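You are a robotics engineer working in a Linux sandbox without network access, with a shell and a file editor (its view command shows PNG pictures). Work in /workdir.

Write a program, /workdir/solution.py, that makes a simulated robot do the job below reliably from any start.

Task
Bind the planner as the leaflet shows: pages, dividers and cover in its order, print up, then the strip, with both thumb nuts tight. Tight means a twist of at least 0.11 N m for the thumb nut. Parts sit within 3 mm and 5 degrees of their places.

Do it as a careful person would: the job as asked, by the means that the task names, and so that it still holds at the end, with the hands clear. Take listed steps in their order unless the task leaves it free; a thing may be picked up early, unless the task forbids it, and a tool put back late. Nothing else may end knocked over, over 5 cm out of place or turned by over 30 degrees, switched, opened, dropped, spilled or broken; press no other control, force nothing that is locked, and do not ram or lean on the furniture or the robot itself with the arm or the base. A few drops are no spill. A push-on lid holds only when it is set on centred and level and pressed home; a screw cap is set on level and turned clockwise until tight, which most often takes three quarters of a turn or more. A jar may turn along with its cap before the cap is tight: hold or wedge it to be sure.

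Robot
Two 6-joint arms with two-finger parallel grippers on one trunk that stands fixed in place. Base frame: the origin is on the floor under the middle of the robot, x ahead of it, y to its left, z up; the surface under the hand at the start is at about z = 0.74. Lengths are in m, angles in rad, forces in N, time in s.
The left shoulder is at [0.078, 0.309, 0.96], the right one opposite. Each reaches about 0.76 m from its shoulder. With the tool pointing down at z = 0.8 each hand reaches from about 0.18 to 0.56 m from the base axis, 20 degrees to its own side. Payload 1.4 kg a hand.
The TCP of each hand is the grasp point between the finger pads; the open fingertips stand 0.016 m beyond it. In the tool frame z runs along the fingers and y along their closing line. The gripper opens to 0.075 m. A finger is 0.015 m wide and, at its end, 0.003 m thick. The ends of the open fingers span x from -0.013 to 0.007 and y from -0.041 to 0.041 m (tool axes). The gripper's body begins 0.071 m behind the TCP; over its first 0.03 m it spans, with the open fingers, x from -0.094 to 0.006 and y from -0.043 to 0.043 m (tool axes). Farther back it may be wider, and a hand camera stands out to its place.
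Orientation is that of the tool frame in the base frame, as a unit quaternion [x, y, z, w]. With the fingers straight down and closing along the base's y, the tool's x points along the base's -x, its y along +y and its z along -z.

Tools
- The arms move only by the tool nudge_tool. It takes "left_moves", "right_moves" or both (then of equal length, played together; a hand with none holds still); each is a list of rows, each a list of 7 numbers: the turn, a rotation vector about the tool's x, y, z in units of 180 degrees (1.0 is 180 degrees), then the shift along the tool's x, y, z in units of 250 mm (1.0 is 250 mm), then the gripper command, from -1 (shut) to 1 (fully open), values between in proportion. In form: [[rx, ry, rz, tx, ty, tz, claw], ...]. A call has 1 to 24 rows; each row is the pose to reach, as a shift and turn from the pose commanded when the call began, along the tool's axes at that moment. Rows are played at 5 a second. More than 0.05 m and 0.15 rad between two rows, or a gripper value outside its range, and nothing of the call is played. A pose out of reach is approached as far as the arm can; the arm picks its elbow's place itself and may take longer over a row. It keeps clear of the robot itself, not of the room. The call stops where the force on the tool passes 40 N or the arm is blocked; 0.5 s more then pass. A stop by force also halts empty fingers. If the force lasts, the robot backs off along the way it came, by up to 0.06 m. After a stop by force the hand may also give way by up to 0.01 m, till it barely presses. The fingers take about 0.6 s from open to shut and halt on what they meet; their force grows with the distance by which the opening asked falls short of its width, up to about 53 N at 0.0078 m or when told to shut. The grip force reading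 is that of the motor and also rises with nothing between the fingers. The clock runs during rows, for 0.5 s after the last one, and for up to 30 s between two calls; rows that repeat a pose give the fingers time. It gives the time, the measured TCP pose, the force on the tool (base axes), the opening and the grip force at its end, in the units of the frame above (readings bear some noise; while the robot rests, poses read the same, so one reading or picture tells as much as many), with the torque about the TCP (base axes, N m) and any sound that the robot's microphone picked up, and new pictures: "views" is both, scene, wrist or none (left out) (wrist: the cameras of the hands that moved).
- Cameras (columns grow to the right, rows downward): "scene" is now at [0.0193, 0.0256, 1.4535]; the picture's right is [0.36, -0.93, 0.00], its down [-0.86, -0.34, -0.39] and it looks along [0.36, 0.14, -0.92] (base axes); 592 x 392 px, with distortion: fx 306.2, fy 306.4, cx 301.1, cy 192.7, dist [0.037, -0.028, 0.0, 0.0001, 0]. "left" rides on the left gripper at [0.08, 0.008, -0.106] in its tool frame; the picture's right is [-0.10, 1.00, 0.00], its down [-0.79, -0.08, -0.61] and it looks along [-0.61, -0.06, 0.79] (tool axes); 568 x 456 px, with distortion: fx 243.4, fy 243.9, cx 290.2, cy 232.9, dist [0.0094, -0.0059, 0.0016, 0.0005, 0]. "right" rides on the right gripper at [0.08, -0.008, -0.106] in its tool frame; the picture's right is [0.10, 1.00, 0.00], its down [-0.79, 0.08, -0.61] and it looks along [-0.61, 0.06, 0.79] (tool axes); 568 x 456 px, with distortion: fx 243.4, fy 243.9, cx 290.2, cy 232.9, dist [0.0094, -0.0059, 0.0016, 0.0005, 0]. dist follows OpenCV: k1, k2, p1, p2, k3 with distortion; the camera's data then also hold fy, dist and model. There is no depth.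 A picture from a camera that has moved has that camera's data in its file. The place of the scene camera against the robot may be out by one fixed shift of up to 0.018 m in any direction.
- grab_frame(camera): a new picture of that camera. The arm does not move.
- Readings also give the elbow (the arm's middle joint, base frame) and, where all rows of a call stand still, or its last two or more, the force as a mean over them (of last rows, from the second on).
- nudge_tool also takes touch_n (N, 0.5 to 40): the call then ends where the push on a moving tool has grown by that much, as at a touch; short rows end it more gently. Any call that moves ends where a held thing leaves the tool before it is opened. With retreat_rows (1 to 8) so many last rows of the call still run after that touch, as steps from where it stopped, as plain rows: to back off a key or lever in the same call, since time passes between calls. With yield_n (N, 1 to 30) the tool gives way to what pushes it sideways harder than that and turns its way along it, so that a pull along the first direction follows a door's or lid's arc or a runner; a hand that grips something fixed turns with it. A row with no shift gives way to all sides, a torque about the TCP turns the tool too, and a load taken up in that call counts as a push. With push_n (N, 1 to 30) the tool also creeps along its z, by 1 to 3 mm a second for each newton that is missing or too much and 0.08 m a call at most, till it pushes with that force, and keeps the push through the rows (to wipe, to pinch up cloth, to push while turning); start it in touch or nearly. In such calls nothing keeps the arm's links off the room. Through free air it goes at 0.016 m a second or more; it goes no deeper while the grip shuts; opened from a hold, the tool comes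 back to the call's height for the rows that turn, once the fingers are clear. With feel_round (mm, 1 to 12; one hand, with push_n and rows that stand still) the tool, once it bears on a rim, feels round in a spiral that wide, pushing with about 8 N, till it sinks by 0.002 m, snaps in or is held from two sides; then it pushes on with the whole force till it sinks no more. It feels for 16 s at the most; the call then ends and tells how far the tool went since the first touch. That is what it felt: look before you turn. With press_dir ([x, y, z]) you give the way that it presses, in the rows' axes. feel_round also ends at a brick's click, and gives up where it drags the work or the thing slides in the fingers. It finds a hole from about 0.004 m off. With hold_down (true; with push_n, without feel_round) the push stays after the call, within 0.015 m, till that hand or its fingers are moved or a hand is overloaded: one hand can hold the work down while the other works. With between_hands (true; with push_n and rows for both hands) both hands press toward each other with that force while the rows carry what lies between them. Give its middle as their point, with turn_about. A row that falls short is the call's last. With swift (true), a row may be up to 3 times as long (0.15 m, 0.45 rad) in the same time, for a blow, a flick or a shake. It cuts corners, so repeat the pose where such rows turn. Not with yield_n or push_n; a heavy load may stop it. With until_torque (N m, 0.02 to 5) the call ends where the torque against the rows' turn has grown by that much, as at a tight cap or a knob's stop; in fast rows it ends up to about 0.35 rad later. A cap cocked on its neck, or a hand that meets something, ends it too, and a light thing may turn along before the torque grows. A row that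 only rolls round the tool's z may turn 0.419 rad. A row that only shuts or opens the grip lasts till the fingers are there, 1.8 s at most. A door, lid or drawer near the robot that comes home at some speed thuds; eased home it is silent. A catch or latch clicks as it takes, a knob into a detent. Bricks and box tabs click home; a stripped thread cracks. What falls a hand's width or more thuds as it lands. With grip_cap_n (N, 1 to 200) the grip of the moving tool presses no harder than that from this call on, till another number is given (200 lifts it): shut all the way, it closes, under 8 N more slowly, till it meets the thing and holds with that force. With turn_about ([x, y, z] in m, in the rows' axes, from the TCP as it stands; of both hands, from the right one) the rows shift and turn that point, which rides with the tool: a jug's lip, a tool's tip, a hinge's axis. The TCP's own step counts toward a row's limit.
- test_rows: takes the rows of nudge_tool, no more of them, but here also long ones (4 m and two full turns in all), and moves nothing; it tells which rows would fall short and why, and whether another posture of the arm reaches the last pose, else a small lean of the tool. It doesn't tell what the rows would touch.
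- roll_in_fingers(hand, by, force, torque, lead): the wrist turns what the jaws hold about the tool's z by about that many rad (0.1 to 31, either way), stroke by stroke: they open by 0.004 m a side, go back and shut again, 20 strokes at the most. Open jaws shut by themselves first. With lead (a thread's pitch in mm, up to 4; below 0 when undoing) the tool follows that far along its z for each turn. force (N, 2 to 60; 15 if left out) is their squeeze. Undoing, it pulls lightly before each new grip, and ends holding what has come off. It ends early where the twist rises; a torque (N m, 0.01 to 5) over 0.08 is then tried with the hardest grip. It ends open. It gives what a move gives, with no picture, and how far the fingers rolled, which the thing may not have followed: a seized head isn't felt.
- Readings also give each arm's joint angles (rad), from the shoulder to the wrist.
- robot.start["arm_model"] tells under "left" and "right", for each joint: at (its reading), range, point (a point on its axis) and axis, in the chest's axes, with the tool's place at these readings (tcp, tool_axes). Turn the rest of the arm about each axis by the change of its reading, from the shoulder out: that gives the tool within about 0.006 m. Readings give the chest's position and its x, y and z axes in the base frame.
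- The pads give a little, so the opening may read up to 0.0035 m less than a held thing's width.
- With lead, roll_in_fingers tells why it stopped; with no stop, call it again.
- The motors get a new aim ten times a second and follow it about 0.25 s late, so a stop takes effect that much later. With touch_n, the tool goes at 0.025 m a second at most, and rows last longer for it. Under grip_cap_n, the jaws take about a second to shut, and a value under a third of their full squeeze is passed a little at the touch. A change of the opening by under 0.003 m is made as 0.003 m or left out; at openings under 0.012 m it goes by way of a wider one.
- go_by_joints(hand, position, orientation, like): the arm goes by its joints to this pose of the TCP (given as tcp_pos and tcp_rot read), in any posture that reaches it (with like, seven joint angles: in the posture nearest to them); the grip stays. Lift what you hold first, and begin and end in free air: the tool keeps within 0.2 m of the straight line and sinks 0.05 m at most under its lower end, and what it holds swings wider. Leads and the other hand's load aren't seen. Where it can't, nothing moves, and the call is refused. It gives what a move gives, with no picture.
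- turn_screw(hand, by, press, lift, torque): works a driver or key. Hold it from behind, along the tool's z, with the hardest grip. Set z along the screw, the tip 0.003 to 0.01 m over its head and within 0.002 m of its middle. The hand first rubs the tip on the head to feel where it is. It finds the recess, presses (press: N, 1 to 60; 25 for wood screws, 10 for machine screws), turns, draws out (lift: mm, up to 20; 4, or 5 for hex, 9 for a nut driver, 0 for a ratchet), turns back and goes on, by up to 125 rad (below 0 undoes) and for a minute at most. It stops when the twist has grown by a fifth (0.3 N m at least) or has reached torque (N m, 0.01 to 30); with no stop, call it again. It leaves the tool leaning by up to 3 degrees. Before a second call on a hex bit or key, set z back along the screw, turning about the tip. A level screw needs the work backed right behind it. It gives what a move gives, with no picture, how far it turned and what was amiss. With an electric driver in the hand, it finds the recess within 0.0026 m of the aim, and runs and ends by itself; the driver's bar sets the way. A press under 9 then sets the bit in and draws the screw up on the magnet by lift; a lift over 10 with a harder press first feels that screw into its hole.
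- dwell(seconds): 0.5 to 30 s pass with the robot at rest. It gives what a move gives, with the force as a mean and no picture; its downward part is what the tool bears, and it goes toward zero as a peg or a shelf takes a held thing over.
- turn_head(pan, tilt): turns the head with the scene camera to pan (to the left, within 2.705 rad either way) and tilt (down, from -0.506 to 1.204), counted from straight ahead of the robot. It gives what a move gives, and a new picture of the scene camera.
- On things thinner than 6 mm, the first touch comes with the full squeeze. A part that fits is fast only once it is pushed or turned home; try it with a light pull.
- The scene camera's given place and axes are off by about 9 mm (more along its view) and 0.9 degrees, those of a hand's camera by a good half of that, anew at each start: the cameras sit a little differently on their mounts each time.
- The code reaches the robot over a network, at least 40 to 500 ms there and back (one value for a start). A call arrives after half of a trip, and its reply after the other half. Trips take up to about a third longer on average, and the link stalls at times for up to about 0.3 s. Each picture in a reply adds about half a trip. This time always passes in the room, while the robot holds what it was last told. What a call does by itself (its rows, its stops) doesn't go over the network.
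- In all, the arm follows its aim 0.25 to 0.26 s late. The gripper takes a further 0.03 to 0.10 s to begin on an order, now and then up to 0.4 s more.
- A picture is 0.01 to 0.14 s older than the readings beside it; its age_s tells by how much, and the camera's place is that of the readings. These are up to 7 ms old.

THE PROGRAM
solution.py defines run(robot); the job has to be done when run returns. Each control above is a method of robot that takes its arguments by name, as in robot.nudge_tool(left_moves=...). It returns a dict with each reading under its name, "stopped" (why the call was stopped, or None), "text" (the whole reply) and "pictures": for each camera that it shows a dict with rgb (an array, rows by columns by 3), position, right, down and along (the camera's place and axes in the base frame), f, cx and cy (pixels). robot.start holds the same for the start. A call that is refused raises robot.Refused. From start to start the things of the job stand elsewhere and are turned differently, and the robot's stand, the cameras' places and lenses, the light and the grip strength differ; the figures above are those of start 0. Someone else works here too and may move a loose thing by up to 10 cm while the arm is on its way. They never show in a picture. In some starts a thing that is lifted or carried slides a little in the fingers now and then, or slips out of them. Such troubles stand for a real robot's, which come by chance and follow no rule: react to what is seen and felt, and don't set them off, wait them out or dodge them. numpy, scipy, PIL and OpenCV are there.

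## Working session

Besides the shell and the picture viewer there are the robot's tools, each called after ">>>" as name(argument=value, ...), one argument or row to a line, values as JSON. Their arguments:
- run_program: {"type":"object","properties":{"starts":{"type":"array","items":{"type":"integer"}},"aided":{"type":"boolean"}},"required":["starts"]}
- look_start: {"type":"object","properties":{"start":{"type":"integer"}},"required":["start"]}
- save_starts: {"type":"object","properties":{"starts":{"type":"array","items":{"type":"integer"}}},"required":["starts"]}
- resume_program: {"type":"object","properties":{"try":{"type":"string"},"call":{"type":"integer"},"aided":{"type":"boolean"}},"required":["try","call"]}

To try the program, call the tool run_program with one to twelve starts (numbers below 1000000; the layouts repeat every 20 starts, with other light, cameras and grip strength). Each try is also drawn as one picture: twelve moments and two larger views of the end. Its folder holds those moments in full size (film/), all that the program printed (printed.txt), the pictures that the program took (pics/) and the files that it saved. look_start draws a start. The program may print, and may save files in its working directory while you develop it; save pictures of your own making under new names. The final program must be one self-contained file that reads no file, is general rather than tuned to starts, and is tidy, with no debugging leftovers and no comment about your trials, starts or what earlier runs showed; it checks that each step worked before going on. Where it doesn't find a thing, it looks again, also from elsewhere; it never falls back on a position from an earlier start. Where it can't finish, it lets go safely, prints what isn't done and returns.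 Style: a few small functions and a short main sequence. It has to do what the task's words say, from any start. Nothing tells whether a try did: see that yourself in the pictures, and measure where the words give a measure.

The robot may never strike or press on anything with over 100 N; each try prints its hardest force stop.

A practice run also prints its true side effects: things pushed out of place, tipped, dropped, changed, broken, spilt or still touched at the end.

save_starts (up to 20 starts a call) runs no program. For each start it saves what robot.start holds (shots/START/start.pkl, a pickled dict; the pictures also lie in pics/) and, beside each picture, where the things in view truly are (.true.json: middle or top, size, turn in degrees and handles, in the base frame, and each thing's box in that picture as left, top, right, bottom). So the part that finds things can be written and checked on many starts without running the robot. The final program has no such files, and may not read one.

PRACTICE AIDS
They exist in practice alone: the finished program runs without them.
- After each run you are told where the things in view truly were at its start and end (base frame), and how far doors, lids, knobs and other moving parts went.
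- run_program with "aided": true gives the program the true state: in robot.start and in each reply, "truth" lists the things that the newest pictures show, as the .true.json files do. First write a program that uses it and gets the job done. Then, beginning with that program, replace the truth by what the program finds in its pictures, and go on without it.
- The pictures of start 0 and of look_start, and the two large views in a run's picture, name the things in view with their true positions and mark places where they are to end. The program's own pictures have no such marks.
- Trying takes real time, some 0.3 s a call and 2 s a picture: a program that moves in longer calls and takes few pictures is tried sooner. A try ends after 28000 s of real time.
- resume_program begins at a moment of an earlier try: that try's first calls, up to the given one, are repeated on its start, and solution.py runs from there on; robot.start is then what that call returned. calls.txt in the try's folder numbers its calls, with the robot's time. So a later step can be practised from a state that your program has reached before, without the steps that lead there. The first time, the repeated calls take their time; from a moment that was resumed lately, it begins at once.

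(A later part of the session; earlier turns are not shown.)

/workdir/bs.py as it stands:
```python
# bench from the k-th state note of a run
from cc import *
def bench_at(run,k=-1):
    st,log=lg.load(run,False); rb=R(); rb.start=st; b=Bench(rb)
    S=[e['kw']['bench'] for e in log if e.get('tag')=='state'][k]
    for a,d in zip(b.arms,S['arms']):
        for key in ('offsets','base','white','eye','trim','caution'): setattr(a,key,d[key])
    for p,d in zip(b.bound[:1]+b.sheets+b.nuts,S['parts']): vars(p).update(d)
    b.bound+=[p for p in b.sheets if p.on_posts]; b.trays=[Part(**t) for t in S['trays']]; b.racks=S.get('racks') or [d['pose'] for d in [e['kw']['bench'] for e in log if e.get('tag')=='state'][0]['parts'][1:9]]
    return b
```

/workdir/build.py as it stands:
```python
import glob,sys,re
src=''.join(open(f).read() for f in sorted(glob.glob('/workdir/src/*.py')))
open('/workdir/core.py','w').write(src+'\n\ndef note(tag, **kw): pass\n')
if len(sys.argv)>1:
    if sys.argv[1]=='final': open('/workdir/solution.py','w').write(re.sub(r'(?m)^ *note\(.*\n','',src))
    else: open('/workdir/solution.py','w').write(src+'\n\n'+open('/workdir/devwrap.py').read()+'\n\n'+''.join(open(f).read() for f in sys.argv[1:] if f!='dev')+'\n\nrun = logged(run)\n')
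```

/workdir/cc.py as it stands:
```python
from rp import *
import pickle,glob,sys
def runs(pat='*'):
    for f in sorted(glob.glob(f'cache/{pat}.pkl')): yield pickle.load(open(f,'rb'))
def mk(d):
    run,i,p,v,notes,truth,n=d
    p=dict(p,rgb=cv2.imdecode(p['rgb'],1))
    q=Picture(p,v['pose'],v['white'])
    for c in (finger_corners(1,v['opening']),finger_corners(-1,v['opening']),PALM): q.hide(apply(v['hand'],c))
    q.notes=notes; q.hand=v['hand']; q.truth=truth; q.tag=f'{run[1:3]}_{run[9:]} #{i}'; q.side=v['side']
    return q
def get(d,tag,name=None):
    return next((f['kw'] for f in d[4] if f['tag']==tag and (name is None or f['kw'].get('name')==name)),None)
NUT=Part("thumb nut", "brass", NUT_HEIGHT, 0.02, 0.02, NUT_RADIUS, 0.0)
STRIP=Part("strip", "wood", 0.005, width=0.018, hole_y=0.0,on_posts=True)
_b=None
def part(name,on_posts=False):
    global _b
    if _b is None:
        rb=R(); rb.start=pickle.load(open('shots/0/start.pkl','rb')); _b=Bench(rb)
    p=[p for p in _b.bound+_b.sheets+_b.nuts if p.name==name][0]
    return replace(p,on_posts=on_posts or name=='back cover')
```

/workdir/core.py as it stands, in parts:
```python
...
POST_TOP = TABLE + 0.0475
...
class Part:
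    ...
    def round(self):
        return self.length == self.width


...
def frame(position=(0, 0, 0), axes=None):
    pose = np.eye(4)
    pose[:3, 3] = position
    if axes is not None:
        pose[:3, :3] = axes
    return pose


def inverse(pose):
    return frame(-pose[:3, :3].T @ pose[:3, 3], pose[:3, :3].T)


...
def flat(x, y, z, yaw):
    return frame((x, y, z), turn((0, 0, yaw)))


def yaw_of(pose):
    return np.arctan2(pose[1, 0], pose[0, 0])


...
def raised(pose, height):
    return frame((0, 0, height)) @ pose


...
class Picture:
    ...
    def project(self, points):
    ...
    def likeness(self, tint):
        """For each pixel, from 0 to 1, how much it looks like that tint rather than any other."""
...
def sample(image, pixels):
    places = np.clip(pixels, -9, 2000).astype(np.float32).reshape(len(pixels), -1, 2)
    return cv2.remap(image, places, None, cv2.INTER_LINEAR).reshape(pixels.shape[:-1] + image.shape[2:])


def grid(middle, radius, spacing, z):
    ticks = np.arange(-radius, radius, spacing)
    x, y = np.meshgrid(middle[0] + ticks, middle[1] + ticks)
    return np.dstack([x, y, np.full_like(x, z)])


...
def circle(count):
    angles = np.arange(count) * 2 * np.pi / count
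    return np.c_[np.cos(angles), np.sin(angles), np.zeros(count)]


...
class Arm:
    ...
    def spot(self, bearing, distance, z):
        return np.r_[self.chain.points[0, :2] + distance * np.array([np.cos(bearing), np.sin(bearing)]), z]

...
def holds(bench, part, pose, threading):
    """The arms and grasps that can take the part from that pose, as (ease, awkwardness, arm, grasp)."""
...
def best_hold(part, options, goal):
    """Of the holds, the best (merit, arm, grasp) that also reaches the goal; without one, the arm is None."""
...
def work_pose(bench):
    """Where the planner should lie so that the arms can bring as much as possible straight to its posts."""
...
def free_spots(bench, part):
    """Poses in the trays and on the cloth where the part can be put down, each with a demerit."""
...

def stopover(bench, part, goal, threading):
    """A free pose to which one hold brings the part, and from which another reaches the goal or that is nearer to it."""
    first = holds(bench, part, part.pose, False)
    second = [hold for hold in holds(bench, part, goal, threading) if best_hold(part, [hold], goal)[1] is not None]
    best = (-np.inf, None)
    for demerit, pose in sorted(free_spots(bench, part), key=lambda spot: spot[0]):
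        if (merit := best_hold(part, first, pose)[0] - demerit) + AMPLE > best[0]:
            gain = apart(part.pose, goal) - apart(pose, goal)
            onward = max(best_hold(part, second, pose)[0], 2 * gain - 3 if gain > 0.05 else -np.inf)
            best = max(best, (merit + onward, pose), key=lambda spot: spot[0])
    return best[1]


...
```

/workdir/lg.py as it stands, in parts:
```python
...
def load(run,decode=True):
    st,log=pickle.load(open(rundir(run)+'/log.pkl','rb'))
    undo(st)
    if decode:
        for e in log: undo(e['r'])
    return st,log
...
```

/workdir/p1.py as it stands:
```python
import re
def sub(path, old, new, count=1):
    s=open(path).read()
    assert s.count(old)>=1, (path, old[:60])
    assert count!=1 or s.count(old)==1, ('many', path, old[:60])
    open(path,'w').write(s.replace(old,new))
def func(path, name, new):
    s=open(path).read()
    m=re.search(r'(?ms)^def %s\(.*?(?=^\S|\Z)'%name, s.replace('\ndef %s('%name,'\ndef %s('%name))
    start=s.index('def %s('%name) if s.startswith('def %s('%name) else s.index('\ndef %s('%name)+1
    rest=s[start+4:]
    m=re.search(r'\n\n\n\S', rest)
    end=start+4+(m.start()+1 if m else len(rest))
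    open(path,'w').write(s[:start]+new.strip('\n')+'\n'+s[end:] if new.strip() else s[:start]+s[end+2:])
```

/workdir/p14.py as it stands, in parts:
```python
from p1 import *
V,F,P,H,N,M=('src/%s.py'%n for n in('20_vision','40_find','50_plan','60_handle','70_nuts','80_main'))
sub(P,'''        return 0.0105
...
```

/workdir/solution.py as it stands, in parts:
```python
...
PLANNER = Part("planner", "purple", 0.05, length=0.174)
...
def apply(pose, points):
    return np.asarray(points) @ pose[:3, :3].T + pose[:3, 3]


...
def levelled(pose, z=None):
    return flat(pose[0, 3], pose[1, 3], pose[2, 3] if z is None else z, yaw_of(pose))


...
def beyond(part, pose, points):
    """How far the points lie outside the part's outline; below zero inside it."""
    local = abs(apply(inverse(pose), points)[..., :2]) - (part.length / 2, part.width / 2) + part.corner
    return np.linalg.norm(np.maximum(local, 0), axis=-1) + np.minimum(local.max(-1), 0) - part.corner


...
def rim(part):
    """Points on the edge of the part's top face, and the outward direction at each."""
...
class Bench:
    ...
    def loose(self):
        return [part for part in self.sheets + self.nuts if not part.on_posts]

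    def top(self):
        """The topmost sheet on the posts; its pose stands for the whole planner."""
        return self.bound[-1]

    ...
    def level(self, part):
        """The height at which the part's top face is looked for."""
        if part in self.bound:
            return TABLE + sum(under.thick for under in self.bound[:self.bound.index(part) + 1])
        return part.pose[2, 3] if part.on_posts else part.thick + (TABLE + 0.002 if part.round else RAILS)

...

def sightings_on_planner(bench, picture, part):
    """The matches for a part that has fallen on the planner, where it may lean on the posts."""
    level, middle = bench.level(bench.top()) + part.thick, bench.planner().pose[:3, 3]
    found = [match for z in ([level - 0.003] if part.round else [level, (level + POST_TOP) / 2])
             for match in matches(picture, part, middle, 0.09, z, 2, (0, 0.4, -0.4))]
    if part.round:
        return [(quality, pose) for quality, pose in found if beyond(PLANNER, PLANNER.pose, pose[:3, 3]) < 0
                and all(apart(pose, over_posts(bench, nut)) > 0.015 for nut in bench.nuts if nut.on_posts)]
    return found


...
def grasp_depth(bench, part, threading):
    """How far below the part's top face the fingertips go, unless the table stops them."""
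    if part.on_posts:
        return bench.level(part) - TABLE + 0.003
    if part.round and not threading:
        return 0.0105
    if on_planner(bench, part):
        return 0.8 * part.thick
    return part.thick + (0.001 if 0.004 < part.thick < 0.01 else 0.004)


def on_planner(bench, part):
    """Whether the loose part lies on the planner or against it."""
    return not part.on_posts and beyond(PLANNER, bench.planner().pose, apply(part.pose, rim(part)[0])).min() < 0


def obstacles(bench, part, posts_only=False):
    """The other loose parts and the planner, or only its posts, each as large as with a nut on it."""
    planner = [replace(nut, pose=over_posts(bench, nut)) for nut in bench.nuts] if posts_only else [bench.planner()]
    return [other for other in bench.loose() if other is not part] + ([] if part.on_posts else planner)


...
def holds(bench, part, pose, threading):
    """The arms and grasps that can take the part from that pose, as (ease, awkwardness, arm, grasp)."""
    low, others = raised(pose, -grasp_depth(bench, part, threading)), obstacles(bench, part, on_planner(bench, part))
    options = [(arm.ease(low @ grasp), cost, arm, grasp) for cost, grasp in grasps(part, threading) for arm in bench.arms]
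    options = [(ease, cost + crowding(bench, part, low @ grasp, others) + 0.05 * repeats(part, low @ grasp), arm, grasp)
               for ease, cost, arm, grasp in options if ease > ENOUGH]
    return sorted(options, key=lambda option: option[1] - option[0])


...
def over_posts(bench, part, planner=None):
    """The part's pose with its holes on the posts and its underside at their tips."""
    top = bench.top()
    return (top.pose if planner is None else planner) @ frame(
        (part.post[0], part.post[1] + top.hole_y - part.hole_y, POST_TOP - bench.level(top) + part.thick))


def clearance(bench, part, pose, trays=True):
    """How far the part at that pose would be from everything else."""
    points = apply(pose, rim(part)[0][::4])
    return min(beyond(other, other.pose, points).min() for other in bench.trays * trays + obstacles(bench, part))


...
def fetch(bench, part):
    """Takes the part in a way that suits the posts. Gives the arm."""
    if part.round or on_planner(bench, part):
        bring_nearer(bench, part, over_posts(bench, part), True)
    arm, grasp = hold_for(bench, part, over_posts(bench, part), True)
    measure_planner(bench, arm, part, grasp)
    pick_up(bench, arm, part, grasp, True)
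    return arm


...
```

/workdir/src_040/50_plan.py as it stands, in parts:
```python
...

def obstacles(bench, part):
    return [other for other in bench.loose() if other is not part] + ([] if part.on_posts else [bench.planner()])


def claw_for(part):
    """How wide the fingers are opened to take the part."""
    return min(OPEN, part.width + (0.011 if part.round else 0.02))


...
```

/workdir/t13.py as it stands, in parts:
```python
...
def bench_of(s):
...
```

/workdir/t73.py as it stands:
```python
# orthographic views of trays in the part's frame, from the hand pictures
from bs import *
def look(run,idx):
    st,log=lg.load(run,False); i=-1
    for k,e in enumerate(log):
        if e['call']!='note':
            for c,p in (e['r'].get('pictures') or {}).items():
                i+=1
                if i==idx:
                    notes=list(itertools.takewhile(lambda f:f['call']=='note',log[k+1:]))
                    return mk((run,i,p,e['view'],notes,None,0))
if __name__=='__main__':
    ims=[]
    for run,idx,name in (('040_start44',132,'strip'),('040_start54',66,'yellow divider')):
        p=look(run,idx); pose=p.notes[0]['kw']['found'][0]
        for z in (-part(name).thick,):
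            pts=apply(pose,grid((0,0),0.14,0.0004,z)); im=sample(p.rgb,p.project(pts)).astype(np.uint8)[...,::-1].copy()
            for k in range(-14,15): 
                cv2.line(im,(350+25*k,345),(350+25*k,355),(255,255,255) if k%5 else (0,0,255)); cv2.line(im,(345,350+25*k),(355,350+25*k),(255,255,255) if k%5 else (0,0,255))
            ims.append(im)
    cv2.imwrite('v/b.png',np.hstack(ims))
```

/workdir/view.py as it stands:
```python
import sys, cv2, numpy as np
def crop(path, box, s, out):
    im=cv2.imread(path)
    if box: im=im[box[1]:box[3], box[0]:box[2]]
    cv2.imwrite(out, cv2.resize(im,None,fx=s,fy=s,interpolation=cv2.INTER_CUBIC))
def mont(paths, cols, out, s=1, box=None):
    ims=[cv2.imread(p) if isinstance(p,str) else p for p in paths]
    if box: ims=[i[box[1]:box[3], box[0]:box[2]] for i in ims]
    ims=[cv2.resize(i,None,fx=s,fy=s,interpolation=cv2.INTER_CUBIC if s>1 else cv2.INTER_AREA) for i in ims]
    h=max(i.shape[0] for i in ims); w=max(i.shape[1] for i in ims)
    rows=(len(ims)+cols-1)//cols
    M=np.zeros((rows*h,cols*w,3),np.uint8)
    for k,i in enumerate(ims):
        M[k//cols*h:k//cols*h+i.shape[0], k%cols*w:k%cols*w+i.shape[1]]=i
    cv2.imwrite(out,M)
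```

>>> resume_program(
  try="040_start54",
  call=183,
)

```text
start 54: the program ran to its end; ended at 736 s after 110 calls; force stops 0; side effects: none; picture: runs/042_start54/film.png
truly, at the start (base frame, m): planner back cover middle [0.452, 0.223, 0.764], turned -16.0 degrees; green page block middle [0.4, 0.48, 0.756], turned 15.0 degrees; green divider middle [0.384, -0.157, 0.753], turned 1.0 degrees; yellow page block middle [0.423, 0.395, 0.756], turned 15.0 degrees; yellow divider middle [0.379, 0.019, 0.753], turned 1.0 degrees; pink page block middle [0.377, 0.565, 0.756], turned 15.0 degrees; pink divider middle [0.382, -0.069, 0.753], turned 1.0 degrees; planner front cover middle [0.545, 0.52, 0.753], turned -75.0 degrees; binding strip middle [0.53, -0.116, 0.754], turned -89.0 degrees; thumb nut middle [0.52, 0.038, 0.751], turned -151.0 degrees; thumb nut middle [0.565, 0.041, 0.751], turned 17.0 degrees; grey page tray middle [0.453, 0.495, 0.746], turned -75.0 degrees; brown divider tray middle [0.434, -0.068, 0.746], turned -89.0 degrees
truly, at the end (base frame, m): planner back cover middle [0.462, 0.206, 0.764], turned -13.0 degrees; green page block middle [0.463, 0.206, 0.747], turned -13.0 degrees; green divider middle [0.468, 0.205, 0.752], turned -13.0 degrees; yellow page block middle [0.463, 0.206, 0.757], turned -13.0 degrees; yellow divider middle [0.467, 0.205, 0.762], turned -12.0 degrees; pink divider middle [0.382, -0.069, 0.753], turned 1.0 degrees; planner front cover middle [0.545, 0.52, 0.753], turned -75.0 degrees; binding strip middle [0.53, -0.116, 0.754], turned -89.0 degrees; thumb nut middle [0.52, 0.038, 0.751], turned -151.0 degrees; thumb nut middle [0.565, 0.041, 0.751], turned 17.0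 degrees; grey page tray middle [0.453, 0.495, 0.746], turned -75.0 degrees; brown divider tray middle [0.434, -0.068, 0.746], turned -89.0 degrees; planner leaflet middle [0.791, 0.198, 0.873], turned -91.0 degrees
Trying again: lost hold of the yellow divider.
Trying again: could not get the fingers round the yellow divider.
Trying again: could not get the fingers round the yellow divider.
Trying again: could not get the fingers round the yellow divider.
True
calls 110 cpu 74
```

```bash
cd /workdir && python3 tr.py 042_start54 inspect gripped grasp trouble| cut -c1-150 | head -50
```

```text
6#2 inspect yellow divider left hint=(453 227 16.5 -17d) found=(450 217 36.0 -17d)
12#5 grasp yellow divider miss=0.8 -1.0 -1.5 depth=0.0016
14#5 gripped yellow divider opening=0.0552
15 nudge_tool !! stopped in row 11 (left hand): the held thing left the tool; the commanded pose is now the measured one  t: 512.8 left_tcp_pos: [0.42
16#5 trouble lost hold of the yellow divider
20#6 inspect yellow divider left hint=(452 326 36.4 -4d) found=(448 287 0.6 -16d)
22#7 inspect yellow divider left hint=(448 287 0.6 -16d) found=(448 286 1.1 -16d)
28#10 grasp yellow divider miss=-1.8 -1.1 16.7 depth=0.0016
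30#11 grasp yellow divider miss=-1.2 -1.6 16.5 depth=0.0016
32#12 grasp yellow divider miss=-0.5 -2.2 16.4 depth=0.0016
32#12 trouble could not get the fingers round the yellow divider
36#13 inspect yellow divider left hint=(446 287 -2.5 -16d) found=(448 286 1.1 -16d)
42#16 grasp yellow divider miss=-2.3 -1.2 16.2 depth=0.0016
44#17 grasp yellow divider miss=-1.0 -1.6 16.1 depth=0.0016
46#18 grasp yellow divider miss=-0.1 -2.1 16.1 depth=0.0016
46#18 trouble could not get the fingers round the yellow divider
50#19 inspect yellow divider left hint=(447 285 -2.3 -16d) found=(448 286 0.7 -16d)
56#22 grasp yellow divider miss=-0.4 -1.5 16.0 depth=0.0016
58#23 grasp yellow divider miss=0.8 -2.0 16.1 depth=0.0016
60#24 grasp yellow divider miss=4.2 -2.6 16.0 depth=0.0016
60#24 trouble could not get the fingers round the yellow divider
64#25 inspect yellow divider left hint=(446 285 -2.1 -16d) found=(448 286 0.5 -16d)
70#28 grasp yellow divider miss=2.4 2.2 0.3 depth=0.0016
72#29 grasp yellow divider miss=2.3 2.0 -0.4 depth=0.0016
73#29 gripped yellow divider opening=0.0552
80#30 inspect yellow divider left hint=(401 483 14.0 15d) found=(404 483 14.7 15d)
92#35 grasp yellow divider miss=-0.2 -0.5 -6.4 depth=0.006
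94#35 gripped yellow divider opening=0.0552
```

```bash
cd /workdir && cat > p15.py <<'E'
from p1 import *
V,F,P,H,N,M=('src/%s.py'%n for n in('20_vision','40_find','50_plan','60_handle','70_nuts','80_main'))
sub(P,'''    if on_planner(bench, part):
        return 0.8 * part.thick
''','''    if touches_planner(bench, part) and part.pose[2, 3] - part.thick > bench.level(bench.top()) - 0.004:
        return 0.8 * part.thick
''')
func(P,'on_planner','''def touches_planner(bench, part):
    """Whether the loose part lies on the planner or against it."""
    return not part.on_posts and beyond(PLANNER, bench.planner().pose, apply(part.pose, rim(part)[0])).min() < 0
''')
func(P,'obstacles','''def obstacles(bench, part):
    """The other loose parts and the planner; for a part that touches it, its stack and posts one by one."""
    planner = [] if part.on_posts else [bench.planner()]
    if touches_planner(bench, part):
        planner = [replace(PLANNER, pose=levelled(PLANNER.pose, bench.level(bench.top())))]
        planner += [replace(nut, pose=over_posts(bench, nut)) for nut in bench.nuts]
    return [other for other in bench.loose() if other is not part] + planner
''')
sub(P,"obstacles(bench, part, on_planner(bench, part))","obstacles(bench, part)")
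sub(H,"part.round or on_planner(bench, part)","part.round or touches_planner(bench, part)")
E
python3 p15.py && python3 build.py && python3 build.py dev && grep -n "on_planner" solution.py; (python3 dry.py 0 2 3 4 5 6 7 8 9 1 > o1.txt 2>&1 &  python3 dry.py 10 11 12 13 14 15 16 17 18 19 > o2.txt 2>&1; wait); cat o1.txt o2.txt | cut -c1-230
```

```text
875:def sightings_on_planner(bench, picture, part):
927:    found = sightings_on_planner(bench, picture, part) if maybe_fallen else []
 0 l.25>r.25>W(.28 .15 -45) l.25 r.24 l.24 l.25 l.25 r.25 l.25 r.24 l.25>l.25 [29, 11] r.25>l.25 [35, 11] 
 2 l.25>W(.34 .07 30) l.23 r.25 l.25 l.25 l.25 r.25 l.25 r.25 r.25>l.25 [35, 11] l.23>l.25 [35, 11] 
 3 r.25>W(.42 .07 0) l.25 r.25 l.25 r.25 l.25 r.25 RAKE[np.float64(-.08), np.float64(-.08), np.float64(.21), .25]l.06>RAKE[.25, .25, .25, .25]RAKE[.25, .25, .25, .25]RAKE[.25, .25, .25, .25]FAIL found no way to reach the front cov
 4 l.25>l.25>W(.43 .27 0) l.25 l.25 l.25 l.25 l.25 l.25 l.06>l.07 l.22>l.25 r.25>l.25 [35, 11] l.25>l.25 [35, 11] 
 5 l.25>W(.36 .10 0) l.25 r.25 l.25 l.25 l.25 r.25 l.24 r.18 l.25>l.25 [35, 11] r.25>l.25 [35, 11] 
 6 l.25>l.25>W(.37 .13 0) l.25 r.20 l.25 l.25 l.25 l.25 l.11 r.25>l.25 l.19>l.25 [35, 11] l.25>l.25 [35, 11] 
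 7 l.25>l.25>W(.38 .24 0) l.25 l.25 l.25 l.25 l.25 l.25 l.25>l.25 l.23>l.25 l.25>l.25 [35, 11] l.25>l.25 [35, 11] 
 8 l.25>W(.32 .21 -120) l.25 l.16 l.25 l.25 l.25 l.25 l.25 r.05 r.25>l.25 [35, 11] l.25>l.25 [35, 11] 
 9 l.25>W(.33 .08 -45) l.25 r.25 l.25 l.25 l.25 r.25 l.25 r.25 r.25>l.25 [35, 11] r.25>r.07 [35, 11] 
 1 l.25>l.25>W(.38 .12 15) l.25 r.25 l.25 l.25 l.25 r.25 l.09 r.06 l.25>l.25 [35, 11] l.25>l.25 [35, 11] 
10 W(.39 .31 80) l.25 l.25 l.25 l.25 l.25 l.25 l.25 l.25 l.25>l.25 [35, 11] l.25>l.25 [35, 11] 
11 l.25>W(.30 .09 -45) l.25 r.25 l.25 l.25 l.25 r.25 l.25 r.25 r.25>l.25 [34, 11] r.25>l.25 [35, 11] 
12 l.25>W(.29 .30 90) l.25 l.19 l.25 l.25 l.25 l.25 l.25 l.25 l.25>l.25 [35, 11] l.25>l.25 [35, 11] 
13 l.25>W(.32 .31 90) l.25 l.25 l.25 l.25 l.25 l.25 l.24 l.25 l.25>l.25 [35, 11] l.25>l.25 [35, 11] 
14 W(.45 .22 -16) l.25 l.10 l.25 l.25 l.25 l.25 l.15>l.25>RAKE[.25, .25, .25, .25]RAKE[.25, .25, .25, .25]RAKE[.25, .25, .25, .25]FAIL found no way to reach the front cover
15 l.25>W(.32 .13 60) l.25 r.25 l.25 l.25 l.25 r.25 l.25 r.23 l.25>l.25 [32, 11] r.25>l.25 [35, 11] 
16 l.25>l.25>W(.36 .14 0) l.25 r.17 l.25 l.25 l.25 l.25 l.23 r.25>l.25 l.25>l.25 [35, 11] l.23>l.25 [35, 11] 
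17 l.25>W(.30 .19 -120) l.25 l.14 l.25 l.25 l.25 l.25 l.25 r.23 l.25>l.25 [35, 11] l.25>l.25 [35, 11] 
18 l.25>r.25>W(.32 .10 15) l.25 r.25 l.25 l.25 l.25 r.25 l.25 r.24 r.25>r.25 [30, 11] r.25>l.25 [35, 11] 
19 r.21>W(.30 .12 -45) l.25 r.25 l.25 l.25 l.25 r.25 l.25 r.25 l.25>l.25 [34, 11] r.25>l.25 [35, 11] 
```

```bash
cd /workdir && cat > t75.py <<'E'
from t13 import *
import sys
b=bench_of(int(sys.argv[1])); b.racks=[p.pose for p in b.sheets]
W=work_pose(b); b.top().pose=W
for p in b.sheets[:6]:
    g=over_posts(b,p); p.on_posts=True; p.pose=raised(g,b.level(b.top())-POST_TOP); b.bound.append(p)
p=b.sheets[6]; g=over_posts(b,p)
print('part',p.pose[:2,3],np.degrees(yaw_of(p.pose)),'goal',g[:2,3],np.degrees(yaw_of(g)))
first=holds(b,p,p.pose,False); second=[h for h in holds(b,p,g,True) if best_hold(p,[h],g)[1] is not None]
print(len(first),len(second),[(round(e,2),round(c,2),a.side) for e,c,a,_ in first[:3]])
for d,s in free_spots(b,p):
    m1,m2=best_hold(p,first,s)[0],best_hold(p,second,s)[0]
    if m1>-9 or d==0: print(round(d,2),s[:2,3].round(3),round(np.degrees(yaw_of(s))),round(m1,2),round(m2,2))
E
python3 t75.py 14 | head -40
```

```text
part [0.545 0.52 ] -75.0 goal [0.452 0.223] -16.0
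5 12 [(np.float64(0.15), np.float64(0.09), 'left'), (np.float64(0.13), np.float64(0.07), 'left'), (np.float64(0.15), np.float64(0.11), 'left')]
0 [0.4  0.48] 15 -inf 0.25
0 [0.4  0.48] -165 0.06 -inf
0 [ 0.384 -0.157] 1 -inf -inf
0 [ 0.384 -0.157] -179 -0.05 -inf
0 [0.423 0.395] 15 -inf 0.25
0 [0.423 0.395] -165 0.06 -inf
0 [0.379 0.019] 1 -inf 0.25
0 [0.379 0.019] -179 0.06 -inf
0 [0.377 0.565] 15 -inf 0.25
0 [0.377 0.565] -165 0.06 -inf
0 [ 0.382 -0.069] 1 -inf 0.25
0 [ 0.382 -0.069] -179 0.06 -inf
0 [0.545 0.52 ] -75 0.06 -inf
0 [0.545 0.52 ] 105 -inf -inf
0.17 [0.356 0.123] 180 0.06 -inf
0.17 [0.356 0.153] 150 0.06 -inf
0.18 [0.356 0.153] 180 0.06 -inf
0.17 [0.386 0.123] 180 0.06 -inf
0.18 [0.386 0.153] 150 0.06 -inf
0.17 [0.416 0.123] 180 0.06 -inf
0.17 [0.446 0.123] 180 0.06 -inf
0.17 [0.476 0.123] 180 0.06 -inf
0.18 [0.506 0.123] 180 0.06 -inf
0.18 [0.536 0.123] 180 0.06 -inf
0.17 [0.536 0.303] 180 0.06 -inf
```

```bash
cd /workdir && cat > p16.py <<'E'
from p1 import *
V,F,P,H,N,M=('src/%s.py'%n for n in('20_vision','40_find','50_plan','60_handle','70_nuts','80_main'))
func(P,'stopover','''def stopover(bench, part, goal, threading, detour=True):
    """A free pose to which one hold brings the part, and from which another, or two more, reach the goal; or None."""
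    first = holds(bench, part, part.pose, False)
    second = [hold for hold in holds(bench, part, goal, threading) if best_hold(part, [hold], goal)[1] is not None]
    spots = [(best_hold(part, first, pose)[0] - demerit, pose) for demerit, pose in free_spots(bench, part)]
    spots = sorted((spot for spot in spots if spot[0] > -np.inf), key=lambda spot: -spot[0])
    merit, pose = max(((merit + best_hold(part, second, pose)[0], pose) for merit, pose in spots),
                      key=lambda spot: spot[0], default=(-np.inf, None))
    if merit > -np.inf:
        return pose
    return next((pose for _, pose in spots[:20 * detour]
                 if stopover(bench, replace(part, pose=pose), goal, threading, False) is not None), None)
''')
E
python3 p16.py && python3 build.py && python3 build.py dev; (time python3 dry.py 3 4 > o1.txt 2>&1 &  time python3 dry.py 14 6 > o2.txt 2>&1; wait) 2>&1 | grep real; cat o1.txt o2.txt | cut -c1-250
```

```text
real	1m33.387s
real	1m43.193s
 3 r.25>W(.42 .07 0) l.25 r.25 l.25 r.25 l.25 r.25 RAKE[np.float64(-.08), np.float64(-.08), np.float64(.21), .25]RAKE[np.float64(-.08), np.float64(.13), .25, .25]l.15 r.21>r.24 l.25>l.25 [35, 11] l.24>l.18 [35, 11] 
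 4 l.25>l.25>W(.43 .27 0) l.25 l.25 l.25 l.25 l.25 l.25 l.06>l.07 l.22>l.25 r.25>l.25 [35, 11] l.25>l.25 [35, 11] 
14 W(.45 .22 -16) l.25 l.10 l.25 l.25 l.25 l.25 RAKE[np.float64(-.08), np.float64(.15), .25, .25]l.19 r.25>l.25 l.25>l.25 [35, 11] l.25>l.25 [35, 11] 
 6 l.25>l.25>W(.37 .13 0) l.25 r.20 l.25 l.25 l.25 l.25 l.11 r.25>l.25 l.19>l.25 [35, 11] l.25>l.25 [35, 11] 
```

```bash
cd /workdir && cat > t76.py <<'E'
# near misses
import lg,sys,numpy as np,itertools
for run in sys.argv[1:]:
    st,log=lg.load(run,False); n=0; npic=-1; out=[]; around=0; grasp=0
    for e in log:
        if e['call']!='note':
            n+=1; npic+=len(e['r'].get('pictures') or {}); r=e['r']
            s=r.get('stopped') or ''
            if s and 'torque' not in s: out.append(f'{n} STOP {s[:70]}')
            if 'out of reach' in r.get('text',''): out.append(f'{n} REACH')
            if "robot's body" in r.get('text',''): out.append(f'{n} BODY')
            if e.get('refused'): out.append(f'{n} REFUSED {e["refused"][:50]}')
            continue
        k,t=e['kw'],e['tag']; nm=k.get('name','')
        if t in('sight','load','seat') and k['share']<.7: out.append(f'#{npic} {t} {nm} {k["share"]:.2f}')
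        if t=='seat' and (abs(k['miss'][:2]).max()>.005 or abs(k['miss'][2])>.0025 or abs(k['miss'][3:]).max()>.035): out.append(f'#{npic} seat {nm} {np.round(k["miss"]*1e3)}')
        if t=='inspect' and not k['found']: out.append(f'#{npic} notfound {nm}')
        if t=='hints' and (not k['found'] or k['found'][0][0]<.5): out.append(f'#{npic} hints {nm} {[round(float(q),2) for q,_ in k["found"][:3]]}')
        if t=='calibrated' and k['views']<8: out.append(f'cal {k["side"]} {k["views"]}')
        if t=='around': around+=1
        if t=='twist':
            if around>2: out.append(f'#{npic} around x{around}')
            around=0
        if t=='grasp': grasp+=1
        if t in('gripped','trouble'):
            if grasp>2: out.append(f'#{npic} grasp {nm} x{grasp}')
            grasp=0
        if t=='trouble': out.append(f'#{npic} TROUBLE {nm}')
        if t=='strip' and k['score']<10: out.append(f'#{npic} purple {k["score"]:.0f}')
    print(run,'|',' ; '.join(out)[:1500])
E
python3 t76.py 040_start40 040_start41 040_start43 040_start44 040_start48 040_start54
```

```text
040_start40 | #29 hints strip [0.38, 0.62, 0.36] ; #35 grasp back cover x3 ; #178 grasp could not get the fingers round the thumb nut x6 ; #178 TROUBLE could not get the fingers round the thumb nut ; #215 sight thumb nut 0.64 ; #217 sight thumb nut 0.65 ; #218 sight thumb nut 0.67 ; #219 sight thumb nut 0.62 ; #223 sight thumb nut 0.68 ; #225 sight thumb nut 0.64 ; #227 sight thumb nut 0.67 ; #228 sight thumb nut 0.68 ; #229 sight thumb nut 0.61 ; #230 sight thumb nut 0.68 ; #231 sight thumb nut 0.68 ; #232 sight thumb nut 0.67 ; #237 sight thumb nut 0.66 ; #237 around x3 ; #240 purple -9 ; #244 purple 5 ; #253 purple -9 ; #255 purple -3 ; #257 purple -14 ; #259 purple -10 ; #261 purple -13 ; #263 purple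 3 ; #265 purple 3 ; #267 purple -25
040_start41 | #29 hints yellow divider [0.37, 0.9, 0.67] ; #29 hints front cover [0.38, 0.69, 0.74] ; #29 hints strip [0.41, 0.51, 0.51] ; #201 purple -31 ; #203 purple -30 ; #205 purple -37 ; #207 purple -33 ; #209 purple -43 ; #211 purple -53 ; #213 purple -54 ; #215 purple -54 ; #217 purple -54 ; #219 purple -45 ; #221 purple -42 ; #223 purple -37 ; #225 purple -18 ; #227 purple -9 ; #229 purple 5
040_start43 | #29 hints strip [0.46] ; #119 sight front cover 0.67 ; #174 sight thumb nut 0.68 ; #177 sight strip 0.16 ; #179 TROUBLE could not make out the strip ; #180 notfound thumb nut ; #188 hints thumb nut [] ; #196 hints thumb nut [] ; #204 hints thumb nut []
040_start44 | #29 hints back cover [0.47, 0.53, 0.6] ; #29 hints strip [0.44, 0.37, 0.54] ; #140 grasp could not get the fingers round the strip x6 ; #140 TROUBLE could not get the fingers round the strip ; #146 grasp strip x3
040_start48 | #29 hints front cover [0.46, 0.73] ; #29 hints strip [0.48, 0.57, 0.5] ; #59 seat green divider [-0. -4. -1. -5. -8. 49.] ; #121 TROUBLE could not get the pink divider on the posts ; #195 sight thumb nut 0.38 ; #195 TROUBLE could not make out the thumb nut ; #199 sight thumb nut 0.40 ; #199 TROUBLE could not make out the thumb nut ; #203 sight thumb nut 0.50 ; #203 TROUBLE could not make out the thumb nut ; #207 sight thumb nut 0.30 ; #207 TROUBLE could not make out the thumb nut ; #211 sight thumb nut 0.39 ; #211 TROUBLE could not make out the thumb nut ; #215 sight thumb nut 0.56 ; #216 sight thumb nut 0.40 ; #216 TROUBLE could not make out the thumb nut
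040_start54 | #29 hints front cover [0.34, 0.7] ; #29 hints strip [0.33, 0.53, 0.59] ; 179 STOP stopped in row 10 (left hand): the held thing left the tool; the comma ; #73 TROUBLE lost hold of the yellow divider ; #74 notfound yellow divider ; #82 hints yellow divider [] ; #90 hints yellow divider [0.48] ; #91 notfound yellow divider ; #99 hints yellow divider []
```

```bash
cd /workdir && grep -E "strip|twist" o_41.txt | awk '/strip/{s=$1" "$3" "$4" "$6" "$7" "$8; next}{print s, "->", $3,$4,$5,($6=="stopped="?"":"STOP")}' | sed -n 3,30p; cat > t77.py <<'E'
from t73 import *
ims=[]
for run,i in (('040_start41',201),('040_start41',213),('040_start41',277),('040_start40',259),('040_start40',267),('040_start40',314)):
    p=look(run,i); pose=[f['kw']['pose'] for f in p.notes if f['tag']=='strip'][0]
    im=p.rgb.astype(np.uint8)[...,::-1].copy()
    for q in p.project(apply(pose,rim(STRIP)[0])): cv2.circle(im,(int(q[0]),int(q[1])),1,(0,0,255),-1)
    lk=(p.likeness('purple')*p.free*255).astype(np.uint8)
    ims.append(np.vstack([im[:300],cv2.cvtColor(lk[:300],cv2.COLOR_GRAY2BGR)]))
cv2.imwrite('v/b.png',np.vstack([np.hstack(ims[:3]),np.hstack(ims[3:])]))
E
rm -f v/b.png; python3 t77.py
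```

```text
490#179 pose=(372 128 15d) swing=-0.0126 score=385 -> angle=3.4 turned=4.38 sunk=0.556 
503#181 pose=(373 127 15d) swing=0 score=414 -> angle=3.4 turned=7.77 sunk=1.28 
516#183 pose=(374 125 15d) swing=0 score=402 -> angle=3.4 turned=11.2 sunk=0.793 
529#185 pose=(375 124 16d) swing=-0.0175 score=374 -> angle=3.4 turned=14.5 sunk=0.711 
542#187 pose=(376 122 16d) swing=0 score=356 -> angle=3.4 turned=17.9 sunk=0.51 
555#189 pose=(377 121 16d) swing=0 score=336 -> angle=3.4 turned=21.3 sunk=0.951 
568#191 pose=(377 120 17d) swing=-0.0175 score=331 -> angle=3.4 turned=24.7 sunk=0.608 
581#193 pose=(377 120 17d) swing=0 score=317 -> angle=3.4 turned=28.1 sunk=0.849 
594#195 pose=(379 118 18d) swing=-0.0175 score=316 -> angle=3.4 turned=31.5 sunk=0.964 
607#197 pose=(380 117 18d) swing=0 score=321 -> angle=3.4 turned=34.9 sunk=0.531 
620#199 pose=(381 115 18d) swing=0 score=318 -> angle=1.31 turned=36.2 sunk=0.162 
631#201 pose=(382 111 13d) swing=0.0873 score=-31.2 -> angle=1 turned=37 sunk=1.79 STOP
642#203 pose=(382 113 14d) swing=-0.0175 score=-30.5 -> angle=1 turned=37.9 sunk=3.75 STOP
653#205 pose=(381 112 13d) swing=0.0175 score=-37.4 -> angle=1 turned=38.8 sunk=1.89 STOP
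664#207 pose=(381 112 13d) swing=0 score=-32.6 -> angle=1 turned=39.6 sunk=1.39 STOP
675#209 pose=(382 112 12d) swing=0.0175 score=-43.4 -> angle=1 turned=40.4 sunk=1.99 STOP
686#211 pose=(384 110 10d) swing=0.0349 score=-52.7 -> angle=1 turned=41 sunk=3.5 STOP
697#213 pose=(382 110 10d) swing=0 score=-54 -> angle=1 turned=41.9 sunk=4.36 STOP
708#215 pose=(383 111 11d) swing=-0.0175 score=-53.8 -> angle=1 turned=42.6 sunk=4.25 STOP
719#217 pose=(382 111 10d) swing=0.0175 score=-54.1 -> angle=1 turned=43.2 sunk=4.95 STOP
730#219 pose=(382 110 10d) swing=0 score=-45.1 -> angle=1 turned=43.7 sunk=4.7 STOP
741#221 pose=(381 109 9d) swing=0.0175 score=-42.4 -> angle=1 turned=44.3 sunk=3.55 STOP
752#223 pose=(380 108 9d) swing=0 score=-36.9 -> angle=1 turned=44.8 sunk=3.63 STOP
763#225 pose=(380 107 9d) swing=0 score=-17.7 -> angle=1 turned=45.3 sunk=2.91 STOP
774#227 pose=(379 103 5d) swing=0.0698 score=-9.2 -> angle=1 turned=45.8 sunk=4.34 STOP
791#232 pose=(378 100 6d) swing=-0.0164 score=477 -> angle=3.4 turned=3.78 sunk=0.817 
804#234 pose=(380 99 5d) swing=0.0175 score=482 -> angle=3.4 turned=7.17 sunk=0.849 
820#237 pose=(382 98 4d) swing=0.0175 score=488 -> angle=3.4 turned=10.6 sunk=1.02 
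```

View /workdir/v/b.png

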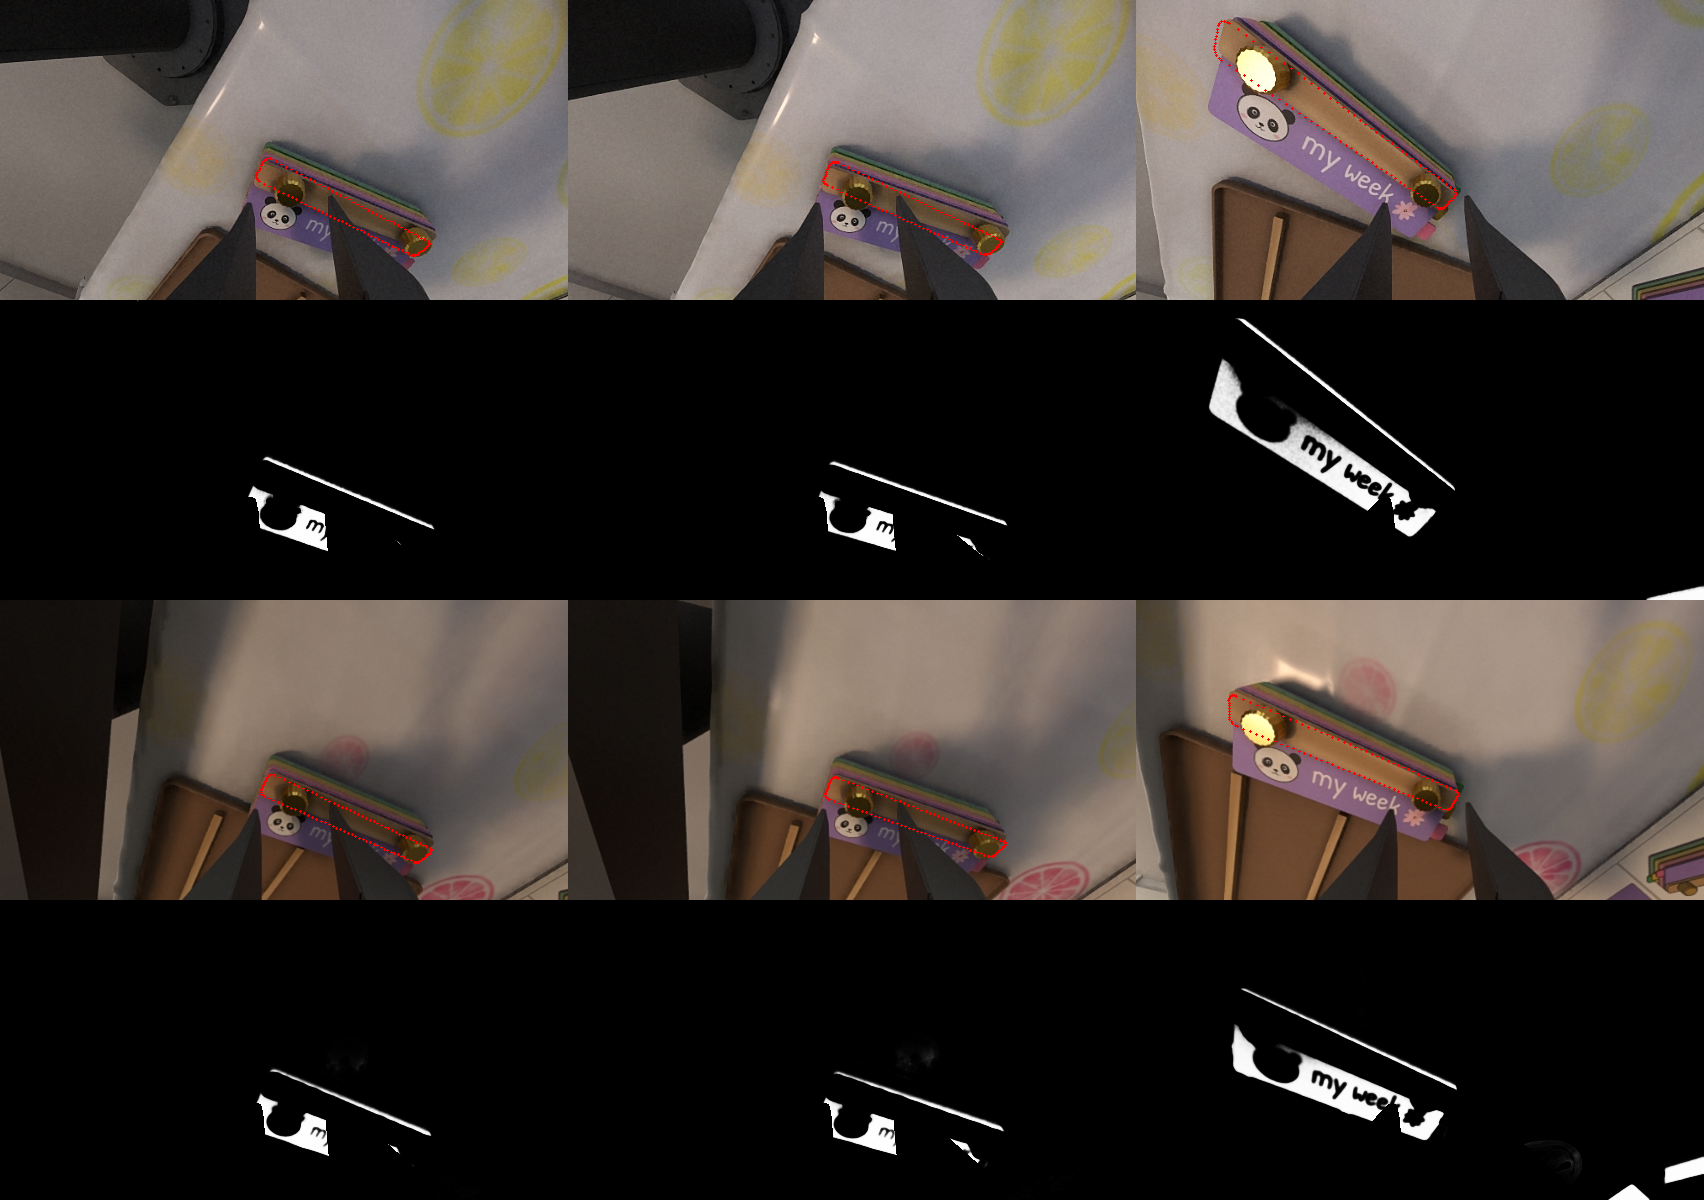

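```bash
cd /workdir && cat > t78.py <<'E'
from cc import *
cover = grid((0.01, 0.01), 0.5, 0.02, -0.005) * (0.15, 0.037, 1) - (0, 0.0275, 0)
res={}
for D in runs('038*'):
    rows=[]
    for d in D:
        k=get(d,'strip')
        if not k or not d[5]: continue
        T=[t for t in d[5] if t['name']=='binding strip']
        if not T: continue
        rows.append((d,k,T[0]['yaw']))
    prev={}
    for d,k,ty in rows[::1][-44::2]:
        p=mk(d); nut=get(d,'sight')['pose']; pose=k['pose']; post=apply(inverse(pose),nut[:3,3]); lk=p.likeness('purple')
        ys=yaw_of(pose)+np.radians(np.arange(-180,180,1.)); A=[];B=[]
        for y in ys:
            px=p.project(apply(flat(*nut[:2,3],pose[2,3],y)@frame((-post[0],-post[1],0)),cover)); f=sample(p.free,px); A.append((sample(lk,px)*f).sum()); B.append(f.sum())
        A,B=np.array(A),np.array(B)
        for th in (.5,.35,.25,.15):
            s=A-th*B; e=(np.degrees(ys[s.argmax()])-ty+90)%180-90
            far=s[abs(np.arange(-180,180))>25].max()
            res.setdefault(th,[]).append((e,e-prev.get(th,e),s.max()-far)); prev[th]=e
for th,v in res.items():
    v=np.array(v); print(th,len(v),'err sd %.1f max %.0f | step sd %.1f max %.0f | margin min %.0f'%(v[:,0].std(),abs(v[:,0]).max(),v[:,1].std(),abs(v[:,1]).max(),v[:,2].min()))
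E
time python3 t78.py
```

```text
0.5 142 err sd 1.9 max 5 | step sd 1.1 max 6 | margin min 170
0.35 142 err sd 1.7 max 5 | step sd 1.1 max 6 | margin min 321
0.25 142 err sd 1.7 max 4 | step sd 1.1 max 6 | margin min 266
0.15 142 err sd 1.7 max 5 | step sd 1.2 max 6 | margin min 201
real	1m5.747s
user	1m28.983s
sys	0m7.144s
```

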